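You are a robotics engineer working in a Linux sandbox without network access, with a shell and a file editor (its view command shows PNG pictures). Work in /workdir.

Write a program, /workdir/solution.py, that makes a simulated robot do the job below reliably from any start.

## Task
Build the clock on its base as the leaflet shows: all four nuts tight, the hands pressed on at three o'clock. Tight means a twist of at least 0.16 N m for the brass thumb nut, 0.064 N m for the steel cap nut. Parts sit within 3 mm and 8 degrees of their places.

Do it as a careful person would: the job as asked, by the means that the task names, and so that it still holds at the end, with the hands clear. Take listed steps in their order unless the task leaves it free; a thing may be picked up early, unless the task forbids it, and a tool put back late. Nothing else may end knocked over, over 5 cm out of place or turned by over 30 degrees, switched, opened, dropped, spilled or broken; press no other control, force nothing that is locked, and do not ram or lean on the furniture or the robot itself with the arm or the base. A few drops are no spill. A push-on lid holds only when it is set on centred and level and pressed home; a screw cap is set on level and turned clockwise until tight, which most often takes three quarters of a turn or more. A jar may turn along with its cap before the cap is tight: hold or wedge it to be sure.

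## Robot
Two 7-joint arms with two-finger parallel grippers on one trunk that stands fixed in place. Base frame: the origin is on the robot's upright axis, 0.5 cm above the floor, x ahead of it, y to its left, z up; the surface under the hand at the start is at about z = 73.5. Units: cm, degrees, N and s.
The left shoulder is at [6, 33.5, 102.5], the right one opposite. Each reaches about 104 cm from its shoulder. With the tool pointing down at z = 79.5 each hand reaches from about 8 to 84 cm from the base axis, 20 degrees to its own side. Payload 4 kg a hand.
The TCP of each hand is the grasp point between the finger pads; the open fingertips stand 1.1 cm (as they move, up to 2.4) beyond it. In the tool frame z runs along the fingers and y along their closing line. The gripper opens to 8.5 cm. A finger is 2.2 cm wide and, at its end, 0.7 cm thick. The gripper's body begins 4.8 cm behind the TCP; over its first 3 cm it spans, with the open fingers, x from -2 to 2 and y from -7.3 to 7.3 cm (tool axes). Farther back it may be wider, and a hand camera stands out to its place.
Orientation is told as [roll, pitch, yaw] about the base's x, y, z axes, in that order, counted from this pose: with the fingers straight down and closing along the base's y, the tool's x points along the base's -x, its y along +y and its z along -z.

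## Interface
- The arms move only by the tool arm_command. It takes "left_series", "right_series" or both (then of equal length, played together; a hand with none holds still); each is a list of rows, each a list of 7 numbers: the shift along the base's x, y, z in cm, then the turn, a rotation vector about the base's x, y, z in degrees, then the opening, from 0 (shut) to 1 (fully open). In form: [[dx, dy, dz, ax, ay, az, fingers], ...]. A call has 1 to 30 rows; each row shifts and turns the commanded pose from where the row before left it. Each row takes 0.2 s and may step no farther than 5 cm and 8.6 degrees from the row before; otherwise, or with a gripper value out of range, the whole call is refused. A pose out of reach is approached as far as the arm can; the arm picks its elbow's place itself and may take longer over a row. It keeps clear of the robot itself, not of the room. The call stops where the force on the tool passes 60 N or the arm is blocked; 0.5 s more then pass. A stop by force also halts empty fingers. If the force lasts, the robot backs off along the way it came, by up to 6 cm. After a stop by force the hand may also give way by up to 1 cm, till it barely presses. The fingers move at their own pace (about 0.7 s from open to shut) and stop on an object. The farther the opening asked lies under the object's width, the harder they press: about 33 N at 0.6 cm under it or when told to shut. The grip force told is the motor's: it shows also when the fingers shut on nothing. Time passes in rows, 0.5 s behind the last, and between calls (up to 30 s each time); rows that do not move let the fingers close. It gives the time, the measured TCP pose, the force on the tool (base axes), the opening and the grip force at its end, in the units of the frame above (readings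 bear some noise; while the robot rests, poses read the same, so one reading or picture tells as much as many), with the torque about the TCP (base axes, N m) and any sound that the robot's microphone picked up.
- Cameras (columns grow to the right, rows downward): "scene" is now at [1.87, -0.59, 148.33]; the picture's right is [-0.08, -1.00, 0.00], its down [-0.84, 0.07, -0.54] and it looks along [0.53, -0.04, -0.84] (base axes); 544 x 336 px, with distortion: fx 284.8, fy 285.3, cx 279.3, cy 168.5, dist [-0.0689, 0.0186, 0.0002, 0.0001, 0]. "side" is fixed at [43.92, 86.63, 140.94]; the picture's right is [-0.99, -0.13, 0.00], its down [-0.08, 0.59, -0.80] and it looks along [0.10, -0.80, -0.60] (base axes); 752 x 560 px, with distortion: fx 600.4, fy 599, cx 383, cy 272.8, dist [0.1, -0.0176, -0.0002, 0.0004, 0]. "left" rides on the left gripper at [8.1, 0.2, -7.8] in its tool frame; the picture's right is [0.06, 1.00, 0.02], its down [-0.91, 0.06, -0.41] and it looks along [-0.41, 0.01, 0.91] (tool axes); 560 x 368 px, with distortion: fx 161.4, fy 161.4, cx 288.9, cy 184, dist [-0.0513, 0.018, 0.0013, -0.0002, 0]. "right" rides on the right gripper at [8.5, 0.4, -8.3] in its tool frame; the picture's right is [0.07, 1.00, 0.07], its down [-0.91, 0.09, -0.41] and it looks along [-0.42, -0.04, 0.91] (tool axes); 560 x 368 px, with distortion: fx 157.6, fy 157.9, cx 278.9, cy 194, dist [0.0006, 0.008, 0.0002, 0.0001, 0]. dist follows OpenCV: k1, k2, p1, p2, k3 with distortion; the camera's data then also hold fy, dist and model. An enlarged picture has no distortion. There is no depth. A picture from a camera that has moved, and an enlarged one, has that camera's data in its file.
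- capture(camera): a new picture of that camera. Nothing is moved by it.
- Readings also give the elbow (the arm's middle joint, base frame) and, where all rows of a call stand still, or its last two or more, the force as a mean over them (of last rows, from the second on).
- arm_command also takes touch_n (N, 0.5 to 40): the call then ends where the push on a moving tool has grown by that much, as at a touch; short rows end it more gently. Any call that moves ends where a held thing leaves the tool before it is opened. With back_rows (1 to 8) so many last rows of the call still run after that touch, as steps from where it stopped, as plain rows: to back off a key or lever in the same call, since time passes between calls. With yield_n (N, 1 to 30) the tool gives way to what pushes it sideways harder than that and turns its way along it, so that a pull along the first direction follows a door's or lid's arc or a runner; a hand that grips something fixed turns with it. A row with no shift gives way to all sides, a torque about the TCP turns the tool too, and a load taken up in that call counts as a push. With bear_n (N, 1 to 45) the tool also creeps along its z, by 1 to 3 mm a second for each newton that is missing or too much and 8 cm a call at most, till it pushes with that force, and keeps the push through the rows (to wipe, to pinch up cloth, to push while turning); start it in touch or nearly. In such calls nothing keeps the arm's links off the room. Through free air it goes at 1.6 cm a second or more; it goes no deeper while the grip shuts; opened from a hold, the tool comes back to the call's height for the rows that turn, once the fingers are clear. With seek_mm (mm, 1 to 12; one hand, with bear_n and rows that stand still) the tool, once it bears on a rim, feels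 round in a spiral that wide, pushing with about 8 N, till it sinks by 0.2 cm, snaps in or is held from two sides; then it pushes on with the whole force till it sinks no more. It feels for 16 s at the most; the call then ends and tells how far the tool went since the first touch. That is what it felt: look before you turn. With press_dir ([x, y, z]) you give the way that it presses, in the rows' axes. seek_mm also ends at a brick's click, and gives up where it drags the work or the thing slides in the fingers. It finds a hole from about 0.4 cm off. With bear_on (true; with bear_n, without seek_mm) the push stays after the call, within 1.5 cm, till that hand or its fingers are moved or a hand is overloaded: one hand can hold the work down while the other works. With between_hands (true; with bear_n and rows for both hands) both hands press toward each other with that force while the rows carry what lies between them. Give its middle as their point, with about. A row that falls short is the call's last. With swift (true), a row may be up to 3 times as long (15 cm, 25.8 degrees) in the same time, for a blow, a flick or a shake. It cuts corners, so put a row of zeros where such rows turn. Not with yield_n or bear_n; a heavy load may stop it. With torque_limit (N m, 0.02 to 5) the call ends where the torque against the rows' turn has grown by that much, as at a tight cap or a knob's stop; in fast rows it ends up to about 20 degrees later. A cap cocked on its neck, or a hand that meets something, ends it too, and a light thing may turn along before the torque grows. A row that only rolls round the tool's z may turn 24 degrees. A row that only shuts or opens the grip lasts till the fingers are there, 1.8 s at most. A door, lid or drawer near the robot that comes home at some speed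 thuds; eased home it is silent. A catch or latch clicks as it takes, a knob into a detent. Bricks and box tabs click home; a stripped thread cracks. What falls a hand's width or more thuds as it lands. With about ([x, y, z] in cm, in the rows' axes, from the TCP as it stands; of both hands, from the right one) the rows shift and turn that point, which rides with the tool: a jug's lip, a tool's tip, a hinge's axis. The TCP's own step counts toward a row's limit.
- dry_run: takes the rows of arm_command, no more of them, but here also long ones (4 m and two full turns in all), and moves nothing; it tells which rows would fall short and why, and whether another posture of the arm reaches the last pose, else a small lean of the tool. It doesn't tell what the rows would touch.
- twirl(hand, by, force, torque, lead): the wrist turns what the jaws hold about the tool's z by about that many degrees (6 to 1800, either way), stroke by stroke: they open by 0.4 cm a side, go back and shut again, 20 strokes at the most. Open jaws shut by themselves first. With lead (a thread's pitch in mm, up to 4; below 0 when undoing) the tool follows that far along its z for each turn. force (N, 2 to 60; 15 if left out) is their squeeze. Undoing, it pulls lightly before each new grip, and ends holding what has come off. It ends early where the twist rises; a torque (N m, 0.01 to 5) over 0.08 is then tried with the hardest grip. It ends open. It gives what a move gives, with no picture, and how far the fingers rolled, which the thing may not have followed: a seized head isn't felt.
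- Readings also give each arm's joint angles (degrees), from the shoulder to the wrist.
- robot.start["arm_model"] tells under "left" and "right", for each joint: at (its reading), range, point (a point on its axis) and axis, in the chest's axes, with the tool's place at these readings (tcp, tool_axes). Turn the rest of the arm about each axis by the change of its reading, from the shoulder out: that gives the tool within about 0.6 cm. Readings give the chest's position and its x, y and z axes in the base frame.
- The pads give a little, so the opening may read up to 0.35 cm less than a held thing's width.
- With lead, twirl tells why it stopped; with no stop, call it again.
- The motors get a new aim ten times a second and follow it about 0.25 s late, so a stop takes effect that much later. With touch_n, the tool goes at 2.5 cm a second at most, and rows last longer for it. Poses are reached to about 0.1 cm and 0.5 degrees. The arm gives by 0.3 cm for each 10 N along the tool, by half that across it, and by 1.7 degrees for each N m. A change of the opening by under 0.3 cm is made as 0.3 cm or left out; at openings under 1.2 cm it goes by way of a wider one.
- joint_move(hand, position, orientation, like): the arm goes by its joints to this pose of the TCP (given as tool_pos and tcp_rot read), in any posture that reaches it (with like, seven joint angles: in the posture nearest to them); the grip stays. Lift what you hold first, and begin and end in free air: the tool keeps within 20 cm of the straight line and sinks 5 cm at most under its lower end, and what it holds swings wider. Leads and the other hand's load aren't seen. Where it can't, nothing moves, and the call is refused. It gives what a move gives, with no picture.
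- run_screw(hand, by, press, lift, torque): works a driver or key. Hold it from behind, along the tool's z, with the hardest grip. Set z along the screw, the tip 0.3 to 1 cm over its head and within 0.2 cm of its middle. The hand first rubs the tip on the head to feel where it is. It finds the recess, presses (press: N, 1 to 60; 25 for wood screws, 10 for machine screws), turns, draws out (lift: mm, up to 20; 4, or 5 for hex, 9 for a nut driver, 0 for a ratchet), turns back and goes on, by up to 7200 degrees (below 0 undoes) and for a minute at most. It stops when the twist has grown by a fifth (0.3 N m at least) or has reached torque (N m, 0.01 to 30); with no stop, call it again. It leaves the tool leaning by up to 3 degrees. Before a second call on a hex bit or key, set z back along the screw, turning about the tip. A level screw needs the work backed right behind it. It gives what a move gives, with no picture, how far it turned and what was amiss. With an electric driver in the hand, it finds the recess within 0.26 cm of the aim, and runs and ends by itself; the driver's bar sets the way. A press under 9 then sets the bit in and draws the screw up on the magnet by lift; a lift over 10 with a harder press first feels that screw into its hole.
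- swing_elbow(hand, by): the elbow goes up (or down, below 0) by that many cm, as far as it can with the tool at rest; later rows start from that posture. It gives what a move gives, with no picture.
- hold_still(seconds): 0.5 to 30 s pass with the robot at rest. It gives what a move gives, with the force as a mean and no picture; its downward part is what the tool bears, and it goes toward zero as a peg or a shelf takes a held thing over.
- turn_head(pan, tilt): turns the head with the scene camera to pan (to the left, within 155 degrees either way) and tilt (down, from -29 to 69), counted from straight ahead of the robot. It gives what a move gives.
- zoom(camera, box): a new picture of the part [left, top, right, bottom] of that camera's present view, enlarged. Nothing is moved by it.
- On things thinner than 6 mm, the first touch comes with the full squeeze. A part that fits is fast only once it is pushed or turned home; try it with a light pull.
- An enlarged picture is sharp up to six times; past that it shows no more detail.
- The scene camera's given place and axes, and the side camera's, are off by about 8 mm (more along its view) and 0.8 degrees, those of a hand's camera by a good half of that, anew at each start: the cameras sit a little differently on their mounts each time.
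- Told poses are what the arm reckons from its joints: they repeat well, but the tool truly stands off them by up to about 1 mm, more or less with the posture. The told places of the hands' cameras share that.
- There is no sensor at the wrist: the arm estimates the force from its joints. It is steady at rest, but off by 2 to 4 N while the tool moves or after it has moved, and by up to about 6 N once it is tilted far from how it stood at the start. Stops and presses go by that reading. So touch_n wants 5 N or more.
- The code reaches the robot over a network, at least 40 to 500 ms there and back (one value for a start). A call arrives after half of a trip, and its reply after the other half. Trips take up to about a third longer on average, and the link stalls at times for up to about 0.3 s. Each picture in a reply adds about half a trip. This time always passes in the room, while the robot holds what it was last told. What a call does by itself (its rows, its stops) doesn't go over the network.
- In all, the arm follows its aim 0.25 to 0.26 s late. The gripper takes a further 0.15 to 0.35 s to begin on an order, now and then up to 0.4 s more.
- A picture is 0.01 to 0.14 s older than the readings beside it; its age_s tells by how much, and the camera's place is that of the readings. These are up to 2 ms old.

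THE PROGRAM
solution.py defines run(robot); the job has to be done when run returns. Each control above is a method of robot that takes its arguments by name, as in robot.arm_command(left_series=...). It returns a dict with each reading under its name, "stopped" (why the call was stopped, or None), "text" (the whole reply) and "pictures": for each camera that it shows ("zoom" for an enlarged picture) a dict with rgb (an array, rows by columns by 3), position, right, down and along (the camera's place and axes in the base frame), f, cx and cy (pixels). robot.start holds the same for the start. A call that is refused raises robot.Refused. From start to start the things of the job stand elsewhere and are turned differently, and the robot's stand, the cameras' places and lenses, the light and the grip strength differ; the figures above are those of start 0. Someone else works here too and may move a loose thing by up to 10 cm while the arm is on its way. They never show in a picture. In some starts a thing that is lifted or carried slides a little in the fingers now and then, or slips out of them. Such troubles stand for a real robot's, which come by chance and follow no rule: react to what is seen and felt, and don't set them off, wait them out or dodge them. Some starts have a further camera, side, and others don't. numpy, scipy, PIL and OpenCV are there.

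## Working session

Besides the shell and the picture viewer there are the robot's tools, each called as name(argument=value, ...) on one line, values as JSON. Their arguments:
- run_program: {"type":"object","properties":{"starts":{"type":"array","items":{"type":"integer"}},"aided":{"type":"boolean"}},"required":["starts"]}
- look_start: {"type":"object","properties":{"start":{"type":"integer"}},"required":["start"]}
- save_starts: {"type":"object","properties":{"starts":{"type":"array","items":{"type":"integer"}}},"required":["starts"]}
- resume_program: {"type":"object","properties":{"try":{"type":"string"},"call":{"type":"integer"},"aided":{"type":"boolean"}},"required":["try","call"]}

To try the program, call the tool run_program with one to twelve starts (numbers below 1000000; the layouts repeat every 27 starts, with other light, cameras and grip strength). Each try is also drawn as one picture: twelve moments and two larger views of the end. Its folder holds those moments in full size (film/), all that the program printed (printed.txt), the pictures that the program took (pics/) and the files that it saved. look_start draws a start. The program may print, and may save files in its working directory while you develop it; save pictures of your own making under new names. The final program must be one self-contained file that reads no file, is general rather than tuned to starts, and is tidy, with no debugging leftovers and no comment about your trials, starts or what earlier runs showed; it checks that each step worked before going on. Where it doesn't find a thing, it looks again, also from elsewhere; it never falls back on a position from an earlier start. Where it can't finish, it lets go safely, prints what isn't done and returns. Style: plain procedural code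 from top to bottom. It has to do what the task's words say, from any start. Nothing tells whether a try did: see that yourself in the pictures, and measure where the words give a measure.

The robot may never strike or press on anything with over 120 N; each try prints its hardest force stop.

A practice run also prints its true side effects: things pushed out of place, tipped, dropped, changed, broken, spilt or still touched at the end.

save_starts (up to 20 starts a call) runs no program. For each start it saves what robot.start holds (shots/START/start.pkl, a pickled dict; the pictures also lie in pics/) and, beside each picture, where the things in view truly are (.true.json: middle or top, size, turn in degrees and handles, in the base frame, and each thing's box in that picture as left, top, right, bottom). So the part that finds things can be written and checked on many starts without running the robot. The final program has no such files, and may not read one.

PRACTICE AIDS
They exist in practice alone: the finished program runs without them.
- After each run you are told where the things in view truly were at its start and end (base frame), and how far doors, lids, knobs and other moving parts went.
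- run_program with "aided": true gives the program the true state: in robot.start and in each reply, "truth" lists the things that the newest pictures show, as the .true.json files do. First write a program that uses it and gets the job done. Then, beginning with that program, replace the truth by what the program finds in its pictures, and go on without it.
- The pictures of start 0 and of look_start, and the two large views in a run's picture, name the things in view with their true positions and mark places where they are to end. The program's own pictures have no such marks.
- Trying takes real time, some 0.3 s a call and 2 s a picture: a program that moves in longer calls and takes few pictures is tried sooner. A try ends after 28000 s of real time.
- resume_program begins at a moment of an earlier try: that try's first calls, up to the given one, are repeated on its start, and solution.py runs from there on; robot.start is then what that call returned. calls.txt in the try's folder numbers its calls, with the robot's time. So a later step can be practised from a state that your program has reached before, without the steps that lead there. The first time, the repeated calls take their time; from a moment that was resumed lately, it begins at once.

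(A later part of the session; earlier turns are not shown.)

```bash
cd /workdir && cat src/10_motion.py src/15_room.py src/60_nuts.py src/70_anchor.py src/90_run.py
```

```text
# ---------------------------------------------------------------- arms

def tool_axes(heading, tilt, roll=0.0):
    """Tool axes as columns: the camera's side faces `heading`, and the fingers lean that way by `tilt`."""
    lean = rodrigues([0, -np.radians(tilt), 0]) @ rodrigues([np.radians(roll), 0, 0])
    return about_z(heading) @ lean @ np.diag([1.0, -1, -1])


def azimuth(hand, p):
    return bearing(np.asarray(p)[:2] - SHOULDER[hand][:2])


def tool_angles(hand, p, axes):
    """Heading, tilt and roll, with the heading counted on the side that the wrist can turn through."""
    heading, pitch, roll = Rotation.from_matrix(axes @ np.diag([1.0, -1, -1])).as_euler('ZYX', degrees=True)
    ahead = azimuth(hand, p - WRIST * axes[:, 2])
    return np.array([ahead + wrap(heading - ahead), -pitch, roll])


def posture(hand, p, axes):
    """Elbow-up joint angles for a tool pose, and the wrist's distance from the shoulder."""
    z = axes[:, 2]
    wrist = p - WRIST * z - SHOULDER[hand]
    span = norm(wrist)
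    d = np.clip(span, UPPER_ARM - FOREARM + 0.1, UPPER_ARM + FOREARM - 0.01)
    turn = np.arctan2(wrist[1], wrist[0])
    rise = np.arcsin(wrist[2] / span) + np.arccos((UPPER_ARM ** 2 + d * d - FOREARM ** 2) / (2 * UPPER_ARM * d))
    bend = np.arccos((d * d - UPPER_ARM ** 2 - FOREARM ** 2) / (2 * UPPER_ARM * FOREARM))
    plane = about_z(np.degrees(turn)) @ rodrigues([0, np.pi / 2 - rise + bend, 0])
    m = plane.T @ axes @ np.diag([-1.0, -1, 1])
    side = SIDE[hand]
    joints = [-side * turn, np.pi / 2 - rise, 0, bend, side * np.arctan2(m[1, 2], m[0, 2]),
              np.arccos(np.clip(m[2, 2], -1, 1)), side * np.arctan2(m[2, 1], -m[2, 0])]
    return np.degrees(joints), span


def strain(hand, p, axes):
    """How awkward a tool pose is for the arm; infinite where it is out of reach."""
    q, span = posture(hand, p, axes)
    if not 29 < span < 72.6 or not 14 < q[5] < 112 or abs(q[4]) > 125 or abs(q[6]) > 165 or abs(q[0]) > 120:
        return np.inf
    over = [(span - 69) / 4, (38 - span) / 8, (28 - q[5]) / 12, (abs(q[4]) - 80) / 40, (abs(q[6]) - 100) / 60]
    return sum(max(0.0, x) ** 2 for x in over)


def tool(job, hand):
    turn = Rotation.from_euler('xyz', job.reading[hand + '_tcp_rot'], degrees=True).as_matrix()
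    return np.array(job.reading[hand + '_tool_pos'], float), turn @ TOOL_DOWN


def send(job, hand, steps, **options):
    """Plays rows of shifts and turns at the present opening; tells why they stopped, if they did."""
    rows = [[float(x) for x in step] + [float(job.opening[hand] / WIDEST)] for step in steps]
    for first in range(0, len(rows), 30):
        job.reading = job.robot.arm_command(**{hand + '_series': rows[first:first + 30]}, **options)
        job.heard += ''.join(row for row in job.reading['text'].splitlines() if row.startswith('heard'))
        if job.reading['stopped'] or 'out of reach' in job.reading['text']:
            return job.reading['stopped'] or 'out of reach'
    return None


def grip(job, hand, opening):
    job.opening[hand] = min(opening, WIDEST)
    send(job, hand, [STILL])
    return job.reading[hand + '_opening']


def path(hand, start, goal, pace=4.5):
    """Tool poses, a row apart, that lead from one pose to another while the wrist goes straight over the table."""
    first, last = tool_angles(hand, *start), tool_angles(hand, *goal)

    def at(part):
        axes = tool_axes(*(first + part * (last - first)))
        swing = WRIST * (axes - (1 - part) * start[1] - part * goal[1])[:, 2] * [1, 1, 0]
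        return start[0] + part * (goal[0] - start[0]) + swing, axes

    length = 10 * norm(np.diff([at(part)[0] for part in np.linspace(0, 1, 11)], axis=0), axis=1).max()
    count = int(max(length / pace, norm(last - first) / 8)) + 1
    return [at(k / count) for k in range(1, count + 1)]


def rows_through(poses):
    return [[*(b[0] - a[0]), *Rotation.from_matrix(b[1] @ a[1].T).as_rotvec(degrees=True)]
            for a, b in zip(poses, poses[1:])]


def move(job, hand, *goals, pace=4.5, **options):
    poses = [tool(job, hand)]
    for goal in goals:
        poses += path(hand, poses[-1], goal, pace)
    return send(job, hand, rows_through(poses) + [STILL], **options)


def shift_by(job, hand, shift, pace=1.5, **options):
    count = int(norm(shift) / pace) + 1
    return send(job, hand, [[*(shift / count), 0, 0, 0]] * count + [STILL], **options)


def joint_move(job, hand, p, axes):
    turn = Rotation.from_matrix(axes @ TOOL_DOWN).as_euler('xyz', degrees=True)
    job.reading = job.robot.joint_move(hand=hand, position=p.tolist(), orientation=turn.tolist(),
                                       like=posture(hand, p, axes)[0].tolist())


def park_pose(hand):
    return SHOULDER[hand] + about_z(72 * SIDE[hand]) @ [44, 0, 4], tool_axes(50 * SIDE[hand], 0)


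# ---------------------------------------------------------------- keeping clear

def fingertip(opening):
    """How far the fingertips stand beyond the TCP."""
    return np.sqrt(5.715 ** 2 - (opening / 2 - 0.55) ** 2) - 3.265


@lru_cache
def gripper_solids(opening):
    """Corners of convex solids that cover the gripper's +y half: pad, two links, palm, body and camera."""
    gap, tip = opening / 2 - 0.05, fingertip(opening) + 0.05
    sections = [
        (-1.15, 1.15, [(gap, tip), (gap + 0.8, tip), (gap + 1.45, tip - 0.6), (gap + 1.45, tip - 4), (gap, tip - 4)]),
        (-1.8, 1.8, [(gap, tip - 3.6), (gap + 3.1, tip - 4.4), (6.5 + gap / 3.5, -6.5 - gap / 2), (gap, tip - 5.2)]),
        (-2, 2, [(gap, tip - 4.3), (gap + 1.4, tip - 4.3), (2, -7.5), (0.6, -7.5)]),
        (-2, 2, [(-1, -4.8), (2.2, -4.8), (4.2, -8), (-1, -8)]),
        (-5.5, 4, [(-4, -8), (4.2, -8), (4.2, -WRIST), (-4, -WRIST)]),
        (4, 10.5, [(-4, -7.5), (4.5, -7.5), (4.5, -14), (-4, -14)])]
    return [np.array([(x, y, z) for y, z in corners for x in ends]) for *ends, corners in sections]


CAUTION = (1, 2, 2, 2, 4, 4)


@lru_cache
def gripper_faces(opening):
    """The planes of these solids, scaled so that those farther from the fingertips ask for more room."""
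    return [np.unique(ConvexHull(corners).equations.round(4), axis=0) / scale
            for corners, scale in zip(gripper_solids(opening), CAUTION)]


def room(points, pose, opening):
    """How far the gripper at this pose keeps from the points."""
    local = placed(inverse(pose), points)
    local[:, 1] = abs(local[:, 1])
    local = local[(local[:, 1] < 10) & (abs(local[:, 0] - 2.5) < 12)]
    return min((faces[:, :3] @ local.T + faces[:, 3:]).max(0).min(initial=1.0) for faces in gripper_faces(opening))


def headroom(pose, opening, level):
    """How far the gripper at this pose keeps above a level."""
    slope = pose[1][2] * [1, 0, 1] - abs(pose[1][2]) * [0, 1, 0]
    return min(((corners @ slope).min() + pose[0][2] - level) / scale
               for corners, scale in zip(gripper_solids(opening), CAUTION))


def crowding(gap):
    return np.inf if gap < 0.08 else 4 * max(0.0, 0.6 - gap) ** 2


def bulk(kind, pose):
    form = FALLEN.get(kind, SHAPES[kind])
    return placed(pose, np.vstack([form.edges[::2, :3], form.patches[0][1]]))


def obstacles(job, without=None):
    """Points on the leaflet, the clock as built so far and the loose parts."""
    clock = [circle(r if z <= shoulder else 0.3, z, 6, (x, y))[:, :3] for x, y, tip, shoulder, r in PINS.values()
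             for z in (shoulder - 1.5, *np.linspace(shoulder, tip, int(tip - shoulder) + 2))]
    clock += [grid(PLATE * UP, 14.5, 8.75, 1.25).reshape(-1, 3)] + [bulk(*fitted) for fitted in job.fitted]
    loose = [bulk(part.kind, part.pose) for part in job.loose if part is not without]
    return np.vstack([job.leaflet, placed(job.base, np.vstack(clock))] + loose)


def aloft(job, pose, load=NO_LOAD):
    """The tool pose raised until the fingers and their load (points in the tool's axes) pass over the clock."""
    hang = max(2.7, -(load @ pose[1][2]).min())
    return shifted(pose, UP * max(0.0, job.base[0][2] + 14.2 + hang - pose[0][2]))


def drawn_in(hand, pose, by):
    away = (pose[0] - SHOULDER[hand]) * [1, 1, 0]
    return shifted(pose, -away / norm(away) * np.clip(norm(away) - 42, 0, by))


def route_trouble(job, hand, stations, load):
    """Above zero where the way through these poses is out of reach or comes near the leaflet."""
    trouble = 0.0
    for pose in (pose for a, b in zip(stations, stations[1:]) for pose in path(hand, a, b, 3)):
        gap = min(room(job.leaflet, pose, WIDEST), cdist(placed(pose, load), job.leaflet).min(initial=9) / 6)
        trouble += max(0.0, 0.6 - gap) + 0.3 * np.isinf(strain(hand, *pose))
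    return trouble


def lowest_pass(job, pose, load, around):
    """The least height at which the laden tool passes well over what lies under this pose."""
    while True:
        lower_pose = shifted(pose, -UP)
        points = placed(lower_pose, load)
        near = around[abs(around - points.mean(0)).max(1) < 16]
        gap = min(cdist(points, near).min(initial=9), points[:, 2].min() - job.base[0][2])
        if gap < 2.4 or room(near, lower_pose, 5.5) < 1:
            return pose[0][2]
        pose = lower_pose


def kept_low(job, hand, route, load, goal):
    """The route lowered so that the load stays near the table and rises only for what is in its way."""
    around = np.vstack([obstacles(job, job.way.part), job.clutter[::3] + 2 * UP])
    poses = [route[0]] + [pose for a, b in zip(route, route[1:]) for pose in path(hand, a, b, 2)]
    heights = maximum_filter1d([lowest_pass(job, pose, load, around) for pose in poses], 5)
    heights = np.maximum(heights, min(tool(job, hand)[0][2], goal[0][2]))
    return [(np.append(p[:2], z), axes)
            for (p, axes), z in zip(poses + poses[-1:], [*heights, max(heights[-1], goal[0][2])])]


def travel(job, hand, goal, load=NO_LOAD):
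    """Takes the tool up, and over to above the goal; the other hand makes way first. A load goes low and gently."""
    if job.at_work not in (None, hand):
        park(job)
    job.at_work = hand
    start, end = aloft(job, tool(job, hand), load), aloft(job, goal, load)
    routes = [[start, end]] + [[start, *(shifted(drawn_in(hand, pose, by), UP * rise) for pose in (start, end)), end]
                               for rise in (0, 14) for by in (8, 16, 26, 40)]
    if route_trouble(job, hand, routes[0], load) > 0:
        routes.sort(key=lambda route: route_trouble(job, hand, route, load))
    route, pace = (routes[0], 4.5) if load is NO_LOAD else (kept_low(job, hand, routes[0], load, goal), 2.1)
    if move(job, hand, *route, pace=pace) == 'out of reach':
        move(job, hand, aloft(job, tool(job, hand), load))
        joint_move(job, hand, *end)


def park(job):
    if job.at_work:
        travel(job, job.at_work, park_pose(job.at_work))
        job.at_work = None


# ---------------------------------------------------------------- nuts

def plan_strokes(job, step):
    """The hand, the hold, and the nut's direction at the start of a stroke with the stroke's length."""
    around, seat = obstacles(job), chain(job.base, seat_of(step))
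    ways = []
    for (cost, hold), hand in product(holds(step.kind), SIDE):
        turns = azimuth(hand, seat[0]) + np.arange(153, -154, -9)
        costs = np.array([reach_cost(job, hand, pose, load_of(step.kind, hold))
                          + crowding(room(around, pose, GRIPS[step.kind][1] + 0.8))
                          for pose in (chain((seat[0], about_z(turn)), hold) for turn in turns)])
        ways += [(cost + costs[first:last + 1].max() + 45 / (last - first) + 0.2 * (hand != job.at_work),
                  (hand, hold, turns[first], turns[first] - turns[last]))
                 for first in range(len(turns)) for last in range(first + 2, len(turns))]
    if cheapest(ways)[0] == np.inf:
        raise GiveUp(f'there is no room to turn the {step.kind}')
    return cheapest(ways)[1]


def twist(job, hand, nut):
    """The torque on the tool about the nut's axis."""
    lever = (tool(job, hand)[0] - nut[0]) / 100
    return job.reading[hand + '_moment'][2] + np.cross(lever, job.reading[hand + '_force'])[2]


def stroke(job, hand, hold, nut, deg, sink):
    """Grips the nut, turns it clockwise, lets go and turns back; gives the twist that letting go took away."""
    pace = 20 if norm(hold[0][:2]) < 0.01 and sink else 8.2

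    def arc(start, end):
        return [chain(shifted(turned(nut, -turn), -UP * sink * max(turn, start) / deg), hold)
                for turn in np.linspace(start, end, int(abs(end - start) / pace) + 2)]

    wide = job.opening[hand]
    settle(job, hand, inverse(hold), nut, slack=0.03)
    job.opening[hand] = 0
    stopped = send(job, hand, [STILL] + rows_through(arc(0, deg)) + [STILL])
    done = tool_angles(hand, *chain(nut, hold))[0] - tool_angles(hand, *tool(job, hand))[0]
    borne = twist(job, hand, nut)
    note('stroke', round(deg), round(done), job.reading[hand + '_opening'], job.reading[hand + '_force'], job.reading[hand + '_grasp_force'])
    grip(job, hand, wide)
    borne -= twist(job, hand, nut)
    note('twist', borne)
    send(job, hand, rows_through([tool(job, hand)] + arc(done, 0)) + [STILL])
    return 0.0 if stopped else borne


def screw_down(job, step, rise):
    """Runs the nut down by `rise` and turns on in short strokes; true once it has borne its twist twice running."""
    hand, hold, first, length = plan_strokes(job, step)
    note('strokes', hand, tool_angles(hand, *hold)[1], inverse(hold)[0], first, length)
    job.opening[hand] = GRIPS[step.kind][1] + 0.8
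    locate_base(job, hand, chain((chain(job.base, seat_of(step))[0], about_z(first)), hold))
    home = chain(job.base, seat_of(step))[0], about_z(first)
    travel(job, hand, chain(home, hold))
    lower(job, hand, chain(home, hold)[0][2] + rise)
    sink = PITCH * length / 360
    for height in np.arange(rise, 0, -sink):
        stroke(job, hand, hold, shifted(home, UP * height), length * min(1.0, height / sink + 0.1), sink)
    tight = any(all(stroke(job, hand, hold, home, min(deg, length), 0) > TWIST[step.kind] for _ in range(2))
                for deg in 4 * (45, 27, 36, 18, 9))
    let_go(job, hand, step.kind, GRIPS[step.kind][1] + 0.3)
    return tight


def tighten(job, step):
    rise = THREAD
    for _ in range(3):
        tight = screw_down(job, step, rise)
        pose, home = check_seat(job, step)
        note('TIGHT', tight, home)
        if tight and home:
            return
        rise = np.clip(pose[0][2] - job.base[0][2] - step.home, 0, THREAD) if pose else 0
    raise GiveUp(f'the {step.kind} does not come tight')


# ---------------------------------------------------------------- the anchor

def anchor_turn(job, seat):
    """By how many degrees the anchor is askew, as its arms on either side of the bridge show."""
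    form = SHAPES['anchor arms']
    view = view_from_above(job, placed(seat, [-3, 0, 0]), bulk('anchor arms', seat), 1)
    _, pose = best_of(search(view, form, turned(seat, turn), 0.4, 30) for turn in range(-14, 15, 2))
    score, pose = refine([view], form, pose, [0.1, 0.1, 0.1, 1e-4, 1e-4, 0.05])
    note('ANCHOR', score, bearing(pose[1][:, 0] @ seat[1]), off_truth(job, 'anchor', pose))
    return bearing(pose[1][:, 0] @ seat[1])


def push_anchor(job, seat):
    """Squares the anchor by pushing on the backs of both its arms, with the fingers astride the bridge."""
    around, ways = obstacles(job), []
    for hand, side, tilt, roll in product(SIDE, (1, -1), range(-36, 37, 12), (0, 6, -6)):
        axes = seat[1] @ tool_axes(90 - 90 * side, tilt, roll)
        pose = placed(seat, [-0.55, 0, -0.1 - abs(roll) / 30]) - axes @ [1.1 * side, 0, fingertip(3.8)], axes
        cost = reach_cost(job, hand, pose, NO_LOAD) + crowding(room(around, pose, 3.8))
        ways.append((cost + abs(tilt) / 12 + abs(roll) / 4, hand, pose))
    cost, hand, pose = cheapest(ways)
    note('PUSH', cost, hand, tool_angles(hand, *pose))
    if cost < np.inf:
        job.opening[hand] = 3.8
        travel(job, hand, pose)
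        if lower(job, hand, pose[0][2]) < 0.15:
            shift_by(job, hand, 0.8 * seat[1][:, 0], 0.15, touch_n=10)
            note('pushed', placed(inverse(seat), tool(job, hand)[0]) - placed(inverse(seat), pose[0]), job.reading[hand + '_force'])
            shift_by(job, hand, -0.6 * seat[1][:, 0], 0.15)
        shift_by(job, hand, 5 * UP)


def keep_anchor_straight(job):
    """The anchor turns freely, and work on the clock can jolt it round; tells whether it is straight."""
    seat = chain(job.base, dict(job.fitted)['anchor'])
    for _ in range(2):
        if abs(anchor_turn(job, seat)) < 4.5:
            return True
        push_anchor(job, seat)
    return abs(anchor_turn(job, seat)) < 8


# ---------------------------------------------------------------- the job

def choose(job, step):
    """The way to take a part for this step to its pin, or else to a better place."""
    if all(part.kind != step.kind for part in job.loose):
        search_for(job, step.kind)
    ways = [plan(job, part, part.pose, step) for part in job.loose if part.kind == step.kind]
    way = min(ways, key=lambda way: way.cost)
    return way if way.cost < np.inf else relay(job, way.part, step)


def bring(job, step):
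    """One attempt to fetch a part and leave it on its pin; tells whether it sits there as it should."""
    job.way = way = choose(job, step)
    note('==', step.kind, step.pin, 'direct' if way.put else 'RELAY', way.hand, way.cost, tool_angles(way.hand, *way.take), tool_angles(way.hand, *(way.put or way.rest))[:2], way.width, way.opening)
    job.heard = ''
    arrived = inspect(job, way) and take(job, way) and way.put and set_on(job, step, way)
    job.loose, job.lost_at = [part for part in job.loose if part is not way.part], tool(job, way.hand)[0]
    pose, sits = None, False
    if arrived:
        let_go(job, way.hand, step.kind, way.width)
        pose, sits = check_seat(job, step, THREAD + 0.1 if step.kind in TWIST else 0.3 * (step.kind in HANDS))
    elif laden(job):
        score, pose = examine(job, step.kind, set_down(job, way))
        pose = pose if score > 0.33 else None
    if pose is None:
        note('LOST', step.kind)
        search_for(job, step.kind)
    elif not sits:
        enter(job, step.kind, pose)
    return sits


def laden(job):
    return job.at_work and job.opening[job.at_work] == 0 and job.reading[job.at_work + '_opening'] > 0.1


def press_on(job, step):
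    for _ in range(3):
        if 'snap' not in job.heard:
            press_home(job, step, job.way)
    if 'snap' not in job.heard or not check_seat(job, step)[1]:
        raise GiveUp(f'the {step.kind} is not pressed home')


def prepare(robot):
    job = SimpleNamespace(robot=robot, reading=robot.start, opening=dict.fromkeys(SIDE, WIDEST), at_work=None,
                          mounts={camera: np.zeros(6) for camera in (*SIDE, 'scene')}, ways_round=(0, 180),
                          leaflet=np.zeros((0, 3)), fitted=[], loose=[], way=None, heard='')
    job.lenses = {hand: camera_of(make_view(robot.start['pictures'][hand], np.zeros(6))) for hand in SIDE}
    job.brackets = {hand: chain(inverse(tool(job, hand)), job.lenses[hand].told) for hand in SIDE}
    return job


def get_bearings(job):
    for hand in SIDE:
        joint_move(job, hand, *park_pose(hand))
    job.base = find_base(job, 73.5)
    job.lost_at = job.base[0]
    survey(job, [])
    for hand in SIDE:
        calibrate(job, hand)
    park(job)
    align_scene_camera(job)
    survey(job, [step.kind for step in STEPS])


def assemble(job):
    for step in STEPS[len(job.fitted):]:
        note('state', len(job.fitted), keep=snapshot(job))
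        if not any(bring(job, step) for _ in range(10)):
            raise GiveUp(f'the {step.kind} could not be set on its pin')
        if step.kind in TWIST:
            tighten(job, step)
        if step.kind in HANDS:
            press_on(job, step)
        job.fitted.append((step.kind, seat_of(step)))
        if step.kind in (*TWIST, *HANDS) and not keep_anchor_straight(job) and step is STEPS[-1]:
            raise GiveUp('the anchor is askew')


def retire(job):
    """Leaves the hands empty and clear of the work."""
    if laden(job):
        set_down(job, job.way)
    park(job)


def run(robot):
    job = prepare(robot)
    try:
        get_bearings(job)
        assemble(job)
        print('The clock is built.')
    except (GiveUp, robot.Refused) as reason:
        left = ', '.join(step.kind for step in STEPS[len(job.fitted):])
        print(f"The clock is not finished: {reason}. Still to be fitted: {left or 'nothing'}.")
    with suppress(robot.Refused):
        retire(job)
```

```bash
cd /workdir && cat src/20_vision.py src/30_base.py
```

```text
# ---------------------------------------------------------------- pictures

def make_view(picture, mount, fingers=()):
    """A picture with its camera's data; `fingers` are sets of corners of solids that hide what is behind them."""
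    u, _, vt = np.linalg.svd(np.column_stack([picture['right'], picture['down'], picture['along']]))
    view = mounted(SimpleNamespace(
        rgb=picture['rgb'], told=(np.array(picture['position'], float), u @ vt), dist=picture.get('dist'),
        focal=np.array([picture['f'], picture.get('fy', picture['f'])]),
        middle=np.array([picture['cx'], picture['cy']]), size=np.array(picture['rgb'].shape[1::-1]), layers={}), mount)
    view.clear = np.ones(view.rgb.shape[:2], np.float32)
    for corners in fingers:
        cv2.fillConvexPoly(view.clear, cv2.convexHull(project(view, corners).round().astype(np.int32)), 0)
    view.gx, view.gy = gradients(view.rgb, view.clear, 1.0)
    return view


def gradients(rgb, clear, blur):
    soft = cv2.GaussianBlur(np.sqrt(rgb.astype(np.float32) + 4), (0, 0), blur)
    return [cv2.Sobel(soft, cv2.CV_32F, *order) * clear[..., None] / 8 for order in ((1, 0), (0, 1))]


def mounted(view, mount):
    """The view with its camera shifted and turned, in the camera's own axes, from where it is told to be."""
    origin, axes = chain(view.told, (mount[:3], rodrigues(mount[3:])))
    return SimpleNamespace(**{**vars(view), 'origin': origin, 'axes': axes})


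def camera_of(view):
    """A view's camera data without its pixels."""
    return SimpleNamespace(**{name: value for name, value in vars(view).items()
                              if name not in ('rgb', 'clear', 'gx', 'gy', 'layers')})


def project(view, points):
    local = (np.asarray(points, float) - view.origin) @ view.axes
    xy = local[..., :2] / np.maximum(local[..., 2:], 0.5)
    if view.dist is not None:
        k1, k2, p1, p2, k3 = view.dist
        r2 = np.minimum((xy * xy).sum(-1, keepdims=True), 8)
        xy = xy * (1 + r2 * (k1 + r2 * (k2 + r2 * k3)) + 2 * (xy @ [[p2], [p1]])) + r2 * [p2, p1]
    return xy * view.focal + view.middle


def sight(view, pixels):
    """Unit rays through pixels."""
    xy = (np.asarray(pixels, float) - view.middle) / view.focal
    if view.dist is not None:
        xy = cv2.undistortPointsIter(xy.reshape(-1, 1, 2), LEVEL, np.array(view.dist, float), None, None,
                                     (cv2.TERM_CRITERIA_COUNT, 30, 0)).reshape(xy.shape)
    rays = np.concatenate([xy, np.ones_like(xy[..., :1])], -1) @ view.axes.T
    return rays / norm(rays, axis=-1, keepdims=True)


def at_height(view, pixels, z):
    rays = sight(view, pixels)
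    return view.origin + rays * (z - view.origin[2]) / np.minimum(rays[..., 2:], -0.05)


def pixels_per_cm(view, point):
    return view.focal[0] / max(1.0, (point - view.origin) @ view.axes[:, 2])


def sample(image, pixels):
    pixels = np.asarray(pixels, np.float32)
    values = cv2.remap(image, pixels.reshape(-1, pixels.shape[-2], 2), None, cv2.INTER_LINEAR)
    return values.reshape(pixels.shape[:-1] + image.shape[2:])


def outline(view, form, pose):
    """The edges of a shape that the camera can see, as points with their tangents."""
    eye = (view.origin - pose[0]) @ pose[1]
    edges = form.edges
    if len(form.drums):
        x, y, radius, low, high = form.drums.T
        toward = np.arctan2(eye[1] - y, eye[0] - x)
        half = np.arccos(radius / np.maximum(np.hypot(eye[0] - x, eye[1] - y), radius))
        sides = [np.column_stack([x + radius * np.cos(a), y + radius * np.sin(a), low + (high - low) * k,
                                  0 * x, 0 * x, 1 + 0 * x])[half > 1.2]
                 for a in (toward - half, toward + half) for k in (0.2, 0.4, 0.6, 0.8)]
        edges = np.vstack([edges] + sides)
        start, ray = edges[:, None, :3], (eye - edges[:, :3])[:, None]
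        offset = start[..., :2] - form.drums[:, :2]
        ends = np.sort([(z - start[..., 2]) / ray[..., 2] for z in (low + 0.01, high - 0.01)], axis=0)
        nearest = -(offset * ray[..., :2]).sum(-1) / ((ray[..., :2] ** 2).sum(-1) + 1e-9)
        nearest = np.clip(nearest, np.maximum(ends[0], 0), ends[1])
        hidden = (ends[1] > 0) & (norm(offset + nearest[..., None] * ray[..., :2], axis=-1) < radius - 0.01)
        edges = edges[~hidden.any(1)]
    return np.hstack([placed(pose, edges[:, :3]), edges[:, 3:] @ pose[1].T])


def edge_pixels(view, edges):
    """Where edge points fall in the picture, and their normals there."""
    pixels = project(view, edges[:, :3])
    along = project(view, edges[:, :3] + 0.01 * edges[:, 3:]) - pixels
    return pixels, along[:, ::-1] * [1, -1] / (norm(along, axis=1, keepdims=True) + 1e-12)


def across(gx, gy, nx, ny):
    """By how much the colour changes faster across an edge than along it."""
    return np.maximum(norm(gx * nx + gy * ny, axis=-1) - norm(gx * ny - gy * nx, axis=-1), 0)


def ramp(value, low, high):
    return np.clip((value - low) / (high - low), 0, 1)


def layers_of(view, shrink):
    """Edge strength in eight directions, then how well each pixel suits each colour name."""
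    if shrink not in view.layers:
        rgb, clear = [cv2.resize(image, None, fx=1 / shrink, fy=1 / shrink, interpolation=cv2.INTER_AREA)
                      for image in (view.rgb, view.clear)]
        clear = cv2.erode(clear, np.ones((3, 3)))
        gx, gy = gradients(rgb, clear, 0.7)
        strength = np.array([across(gx, gy, float(np.cos(a)), float(np.sin(a))) for a in np.arange(8) * np.pi / 8])
        r, g, b = np.log(cv2.GaussianBlur(rgb.astype(np.float32), (0, 0), 0.6) + 6).transpose(2, 0, 1)
        light = np.maximum(r, g) - np.percentile(g[clear >= clear.max()], 60)
        yellow = ramp(g - b - 0.8 * (r - g), 0.12, 0.3)
        brass = yellow * ramp(r - g, 0.02, 0.1)
        copper = (1 - 0.7 * yellow) * ramp(r - g, 0.22, 0.34)
        steel = ramp(abs(r - b), 0.45, 0.25) * ramp(light, -1.0, -0.6)
        black = ramp(light, -0.35, -0.8)
        hole = ramp(cv2.morphologyEx(light, cv2.MORPH_BLACKHAT, np.ones((17, 17))), 0.15, 0.5)
        pale = ramp(abs(r - b), 0.6, 0.4) * ramp(r - np.percentile(r, 30), 0.25, 0.5)
        colours = np.array([brass, copper, steel, black, hole, pale, 1 - brass, 1 - black, 1 - pale]) * clear
        view.layers[shrink] = np.pad(np.concatenate([strength / (strength + 0.3), colours]),
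                                     ((0, 0), (MARGIN, MARGIN), (MARGIN, MARGIN))).astype(np.float32)
    return view.layers[shrink]


MARGIN = 90


def search(view, form, pose, reach, detail=14):
    """Slides a shape up to `reach` cm over the picture, seen at about `detail` pixels a cm; gives (score, pose)."""
    edges = outline(view, form, pose)
    middle = edges[:, :3].mean(0)
    scale = pixels_per_cm(view, middle)
    shrink = max(1, round(scale / detail))
    layers = layers_of(view, shrink)
    half = int(min(reach * scale / shrink + 1, MARGIN / 2 - 1))
    windows = np.lib.stride_tricks.sliding_window_view(layers, (2 * half + 1,) * 2, axis=(1, 2))

    def mean_of(layer, pixels):
        corner = np.round((pixels + 0.5) / shrink - 0.5).astype(int) + MARGIN - half
        column, row = np.clip(corner, 0, np.array(windows.shape[2:0:-1]) - 1).T
        return windows[layer, row, column].mean(0)

    pixels, normals = edge_pixels(view, edges)
    score = mean_of(np.round(np.arctan2(normals[:, 1], normals[:, 0]) * 8 / np.pi).astype(int) % 8, pixels)
    for colour, points in form.patches:
        score *= 0.2 + 0.8 * mean_of(colour, project(view, placed(pose, points)))
    row, column = np.unravel_index(score.argmax(), score.shape)
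    found = at_height(view, project(view, middle) + shrink * np.array([column - half, row - half]), middle[2])
    return float(score[row, column]), (pose[0] + found - middle, pose[1])


def scan(view, form, cells, reach):
    """Searches for a shape round each cell where its main colour shows; gives the best (score, pose) for each."""
    colour, points = form.patches[0]
    size = int(2 * reach * max(pixels_per_cm(view, cell) for cell in cells)) + 1
    near = cv2.dilate(layers_of(view, 1)[colour], np.ones((size, size)))
    results = {}
    for stance in form.stances:
        likely = sample(near, project(view, cells[:, None] + placed(stance, points)) + MARGIN).mean(1) > 0.6
        for k in np.flatnonzero(likely):
            results.setdefault(k, []).append(search(view, form, shifted(stance, cells[k]), reach))
    return [best_of(tries) for tries in results.values()]


def snap(view, edges, spread):
    """The nearest clear edge in the picture for each edge point: its pixel, normal and weight."""
    pixels, normals = edge_pixels(view, edges)
    steps = np.arange(-int(6 * spread + 2), int(6 * spread + 2) + 1) * 0.5
    probes = pixels[:, None] + steps[:, None] * normals[:, None]
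    s = across(sample(view.gx, probes), sample(view.gy, probes), normals[:, None, :1], normals[:, None, 1:])
    mid = s[:, 1:-1]
    weight = (mid >= s[:, :-2]) * (mid > s[:, 2:]) * mid / (mid + 0.15) * np.exp(-0.5 * (steps[1:-1] / spread) ** 2)
    rows, best = np.arange(len(s)), weight.argmax(1)
    a, b, c = s[rows, best], s[rows, best + 1], s[rows, best + 2]
    shift = steps[best + 1] + 0.25 * np.clip((c - a) / np.maximum(2 * b - a - c, 1e-6), -1, 1)
    return pixels + shift[:, None] * normals, normals, weight[rows, best]


def agreement(view, form, pose):
    """How well the visible part of a shape's outline lies on edges of the picture, from 0 to 1."""
    edges = outline(view, form, pose)
    seen = sample(view.clear, project(view, edges[:, :3]))
    return float((snap(view, edges, 1.5)[2] * seen).sum() / max(seen.sum(), 0.4 * len(seen)))


def nudged(pose, change, pivot):
    """The pose shifted by change[:3] and turned by change[3:] about a point of its own."""
    axes = rodrigues(change[3:]) @ pose[1]
    return pose[0] + change[:3] + (pose[1] - axes) @ pivot, axes


def refine(views, form, pose, doubt, spreads=(4, 3, 2, 1.5, 1.2)):
    """Fits a shape's pose to the edges in the views; `doubt` is how far each shift and turn may be off."""
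    pivot = form.edges[:, :3].mean(0)
    change, prior = np.zeros(6), np.diag(1 / np.square(doubt))
    for spread in spreads:
        now = nudged(pose, change, pivot)
        slopes, misses, weights = [], [], []
        for view in views:
            edges = outline(view, form, now)
            local = placed(inverse(now), edges[:, :3])
            found, normals, weight = snap(view, edges, spread)
            off = np.array([((project(view, placed(nudged(pose, change + d, pivot), local)) - found) * normals).sum(1)
                            for d in 1e-4 * np.eye(7, 6, -1)])
            slopes.append((off[1:] - off[0]).T / 1e-4)
            misses.append(off[0])
            weights.append(weight)
        slope, miss, weight, step = np.vstack(slopes), np.concatenate(misses), np.concatenate(weights), np.zeros(6)
        for _ in range(4):
            w = weight / (1 + ((miss + slope @ step) / (0.6 * spread)) ** 2)
            step = np.linalg.solve(slope.T @ (slope * w[:, None]) + prior, -slope.T @ (w * miss) - prior @ change)
        change = change + step
    pose = nudged(pose, change, pivot)
    return np.mean([agreement(view, form, pose) for view in views]), pose


def best_of(results):
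    return max(results, key=lambda result: result[0], default=(0.0, None))


def ranked(results, least=0.0):
    return sorted((result for result in results if result[0] >= least), key=lambda result: -result[0])


def crossing(views, points):
    """Where the views' lines of sight to their points pass nearest one another, and how far they miss that place."""
    sideways = [LEVEL - np.outer(ray, ray) / (ray @ ray) for ray in (p - view.origin for view, p in zip(views, points))]
    place = np.linalg.solve(sum(sideways) + 1e-3 * LEVEL, sum(map(np.dot, sideways, points)) + 1e-3 * points[0])
    return place, max(norm(matrix @ (place - p)) for matrix, p in zip(sideways, points))


def recognise(views, form, poses, reach):
    """Of poses that may each be off by up to `reach`, fits the likeliest to all views; gives the best (score, pose)."""
    tries = []
    for pose in poses:
        scores, found = zip(*(search(view, form, pose, reach) for view in views))
        middle = pose[1] @ form.edges[:, :3].mean(0)
        place, miss = crossing(views, [p + middle for p, _ in found])
        tries.append((np.mean(scores) / (1 + (miss / 0.5) ** 2), (place - middle, pose[1])))
    fits = [refine(views, form, pose, [0.2, 0.2, 0.3, 0.1, 0.1, 0.1], (8, 6, 4, 3, 2, 1.5, 1.2))
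            for _, pose in ranked(tries)[:16]]
    return best_of((score * ramp(np.mean([search(view, form, pose, 0)[0] for view in views]), -0.4, 0.6), pose)
                   for score, pose in fits)


def lens(job, camera, pose=None):
    """A camera's whole view from where it stands now, or with the tool at a pose, to aim by."""
    view = job.lenses[camera]
    if camera in SIDE:
        view.told = chain(pose or tool(job, camera), job.brackets[camera])
    return mounted(view, job.mounts[camera])


def in_frame(view, points):
    pixels = project(view, points)
    return ((pixels > 4) & (pixels < view.size - 4)).all(1)


def look(job, camera, box=None):
    if box is None:
        picture = job.robot.capture(camera=camera)['pictures'][camera]
    else:
        picture = job.robot.zoom(camera=camera, box=[int(round(x)) for x in box])['pictures']['zoom']
    fingers = []
    if camera in SIDE:
        solids = gripper_solids(job.reading[camera + '_opening'])[:4]
        fingers = [placed(tool(job, camera), corners * [1, side, 1]) for corners in solids for side in (-1, 1)]
    return make_view(picture, job.mounts[camera], fingers)


def look_round(job, pan, tilt):
    job.reading = job.robot.turn_head(pan=pan, tilt=tilt)
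    view = look(job, 'scene')
    job.lenses['scene'] = camera_of(view)
    return view


def look_at(job, camera, points, rim):
    """An enlarged view of these points and `rim` cm round them."""
    wide = lens(job, camera)
    pixels, margin = project(wide, points), rim * pixels_per_cm(wide, points.mean(0))
    low, high = np.clip([pixels.min(0) - margin, pixels.max(0) + margin], 0, wide.size)
    size = wide.size * max(((high - low) / wide.size).max(), 1 / 6)
    corner = np.clip((low + high - size) / 2, 0, wide.size - size)
    return look(job, camera, [*corner, *(corner + size)] if size[0] < 0.85 * wide.size[0] else None)


def close_ups(job, camera, points, rim):
    """Fully enlarged views that between them show the points, each with the indices of its own."""
    wide = lens(job, camera)
    pixels = project(wide, points)
    todo = np.flatnonzero(in_frame(wide, points))
    while len(todo):
        first = todo[pixels[todo, 0].argmin()]
        span = np.maximum(wide.size / 6 - 2 * rim * pixels_per_cm(wide, points[first]), 1)
        corners = [pixels[first] - span * [0.01, part] for part in np.linspace(0.01, 0.99, 7)]
        group = max((todo[((pixels[todo] >= c) & (pixels[todo] <= c + span)).all(1)] for c in corners), key=len)
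        yield look_at(job, camera, points[group], rim), group
        todo = np.setdiff1d(todo, group)


# ---------------------------------------------------------------- the base and the cameras' mounts

def pin_tip(base, name):
    return placed(base, PINS[name][:3])


def sight_pins(job, hand, base, names, reach):
    """The tips of these pins that the hand's camera shows clearly, as (view, name, pixel)."""
    tips = np.array([pin_tip(base, name) for name in names]).reshape(-1, 3)
    sightings = []
    for view, group in close_ups(job, hand, tips, 0.8 + reach):
        for k in group:
            if sample(view.clear, project(view, tips[k] + circle(0.5, 0, 8)[:, :3])).min() > 0.5:
                _, pose = search(view, SHAPES['pin'], (tips[k], LEVEL), reach, 50)
                score, pose = refine([view], SHAPES['pin'], pose, [0.1, 0.1] + [1e-4] * 4, (2, 1.5, 1))
                if score > 0.4:
                    sightings.append((camera_of(view), names[k], project(view, pose[0])))
    return sightings


def adjust(sightings, mount, base, mount_doubt, base_doubt):
    """The camera mount and base pose that explain the sightings best, and each sighting's miss in cm."""
    def state(x):
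        return mount + x[:6], (base[0] + x[6:9], about_z(x[9]) @ base[1])

    def misses(x):
        new_mount, new_base = state(x)
        views = {id(view): mounted(view, new_mount) for view, _, _ in sightings}
        return np.array([(project(views[id(view)], pin_tip(new_base, name)) - pixel)
                         / pixels_per_cm(view, pin_tip(base, name)) for view, name, pixel in sightings])

    doubt = np.concatenate([mount_doubt, base_doubt])
    x = np.zeros(10)
    for tolerance in (1.0, 0.2, 0.07, 0.05):
        weight = 1 / np.hypot(1, norm(misses(x), axis=1, keepdims=True) / tolerance)
        x = least_squares(lambda y: np.append(misses(y) * weight / 0.04, y / doubt), x, x_scale=doubt).x
    return *state(x), norm(misses(x), axis=1)


MOUNT_DOUBT = np.array([0.5, 0.5, 0.5, 0.012, 0.012, 0.012])


def apparent_base(view, base, reach, turns):
    """The base's pose as this view shows it, whatever the error of the camera's place."""
    _, pose = best_of(search(view, SHAPES['base'], (base[0] + UP * rise, about_z(turn) @ base[1]), reach, 5)
                      for turn in turns for rise in (-1.4, -0.7, 0, 0.7, 1.4))
    return refine([view], SHAPES['base'], pose, [1, 1, 1, 0.02, 0.02, 0.03], (3, 2, 1.5, 1.2, 1))


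def mount_from(view, apparent, true):
    """The mount with which a thing that appears at one pose is seen at its true one."""
    shift, turn = chain(chain(inverse(view.told), chain(true, inverse(apparent))), (view.origin, view.axes))
    return np.append(shift, Rotation.from_matrix(turn).as_rotvec())


def find_base(job, height):
    """The base's pose by the scene camera, though maybe the wrong way round."""
    for head in HEADS:
        view = look_round(job, *head)
        score, pose = best_of(scan(view, SHAPES['base'], grid([60, 0, height], 32, 48, 8).reshape(-1, 3), 5))
        if pose:
            view = look_at(job, 'scene', bulk('base', pose), 6)
            score, pose = best_of(apparent_base(view, turned(pose, half), 4, (-3, 0, 3)) for half in (0, 180))
        if score > 0.5:
            return upright(pose)
    raise GiveUp('the base is not to be seen')


def lookout(job, hand, point, turn, tilt, offset=(0, 0)):
    """(cost, tool pose) for looking down at a point of the table from about this far beyond it and to its left."""
    ahead, stations = azimuth(hand, point), []
    for lean, out in product(range(0, 50, 5), range(-36, 16, 2)):
        axes = tool_axes(ahead - turn * SIDE[hand], lean)
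        eye = point + about_z(ahead) @ [offset[0] + out, offset[1], 0]
        pose = np.append((eye - axes @ job.brackets[hand][0])[:2], job.base[0][2] + 21 - lean / 25), axes
        cost = strain(hand, *pose) + 9 * crowding(room(job.leaflet, pose, WIDEST))
        view = lens(job, hand, pose)
        askance = max(0.0, norm(project(view, point) - view.middle) / view.focal[0] - 0.6)
        stations.append((cost + 0.3 * abs(out) + 0.1 * abs(tilt - lean) + 9 * askance, pose))
    return cheapest(stations)


def overview(job, hand, turn, tilt):
    """Brings the hand's camera over the base; gives the sightings of its pins once its way round is known."""
    travel(job, hand, lookout(job, hand, job.base[0], turn, tilt)[1])
    view = look_at(job, hand, bulk('base', job.base), 5)
    bases = [apparent_base(view, turned(job.base, half), 4, (-3, -1.5, 0, 1.5, 3))[1] for half in job.ways_round]
    sightings = [sight_pins(job, hand, base, list(PINS), 0.3) for base in bases]
    counts = [len(found) for found in sightings]
    if np.ptp(counts) >= 3:
        job.base, job.ways_round = turned(job.base, job.ways_round[np.argmax(counts)]), (0,)
    return max(sightings, key=len) if len(job.ways_round) == 1 else []


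def calibrate(job, hand):
    """Finds how the hand's camera truly sits, and the base with it, from the pins seen from five sides."""
    sightings = []
    for turn, tilt in 2 * ((-100, 5), (-45, 25), (0, 45), (45, 25), (100, 5)):
        found = overview(job, hand, turn, tilt)
        if len(found) >= 5:
            sightings.append(found)
            job.mounts[hand], job.base, misses = adjust(sum(sightings, []), np.zeros(6), job.base, MOUNT_DOUBT,
                                                        [3, 3, 3, 5])
            note('calibrate', hand, len(found), job.mounts[hand] * [1, 1, 1, 57, 57, 57], job.base[0], np.percentile(misses, [50, 90]))
            if len(sightings) >= 5 and np.median(misses) < 0.07:
                return
    raise GiveUp(f"the {hand} hand's camera does not show the pins of the base")


def follow_base(job):
    """Finds the base again by the scene camera, in case it has been moved."""
    view = look_at(job, 'scene', bulk('base', job.base), 12)
    score, pose = best_of(apparent_base(view, (place, job.base[1]), 5, range(-30, 31, 3))
                          for place in grid(job.base[0], 8, 8, 8).reshape(-1, 3))
    note('follow', score, pose[0] - job.base[0])
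    if score > 0.4 and norm(bulk('base', upright(pose)) - bulk('base', job.base), axis=1).max() > 0.7:
        job.base = at_height(view, project(view, pose[0]), job.base[0][2]), upright(pose)[1]


def align_scene_camera(job):
    view = look_at(job, 'scene', bulk('base', job.base), 6)
    score, apparent = apparent_base(view, job.base, 4, (-2, 0, 2))
    if score > 0.5:
        job.mounts['scene'] = mount_from(view, apparent, job.base)
```

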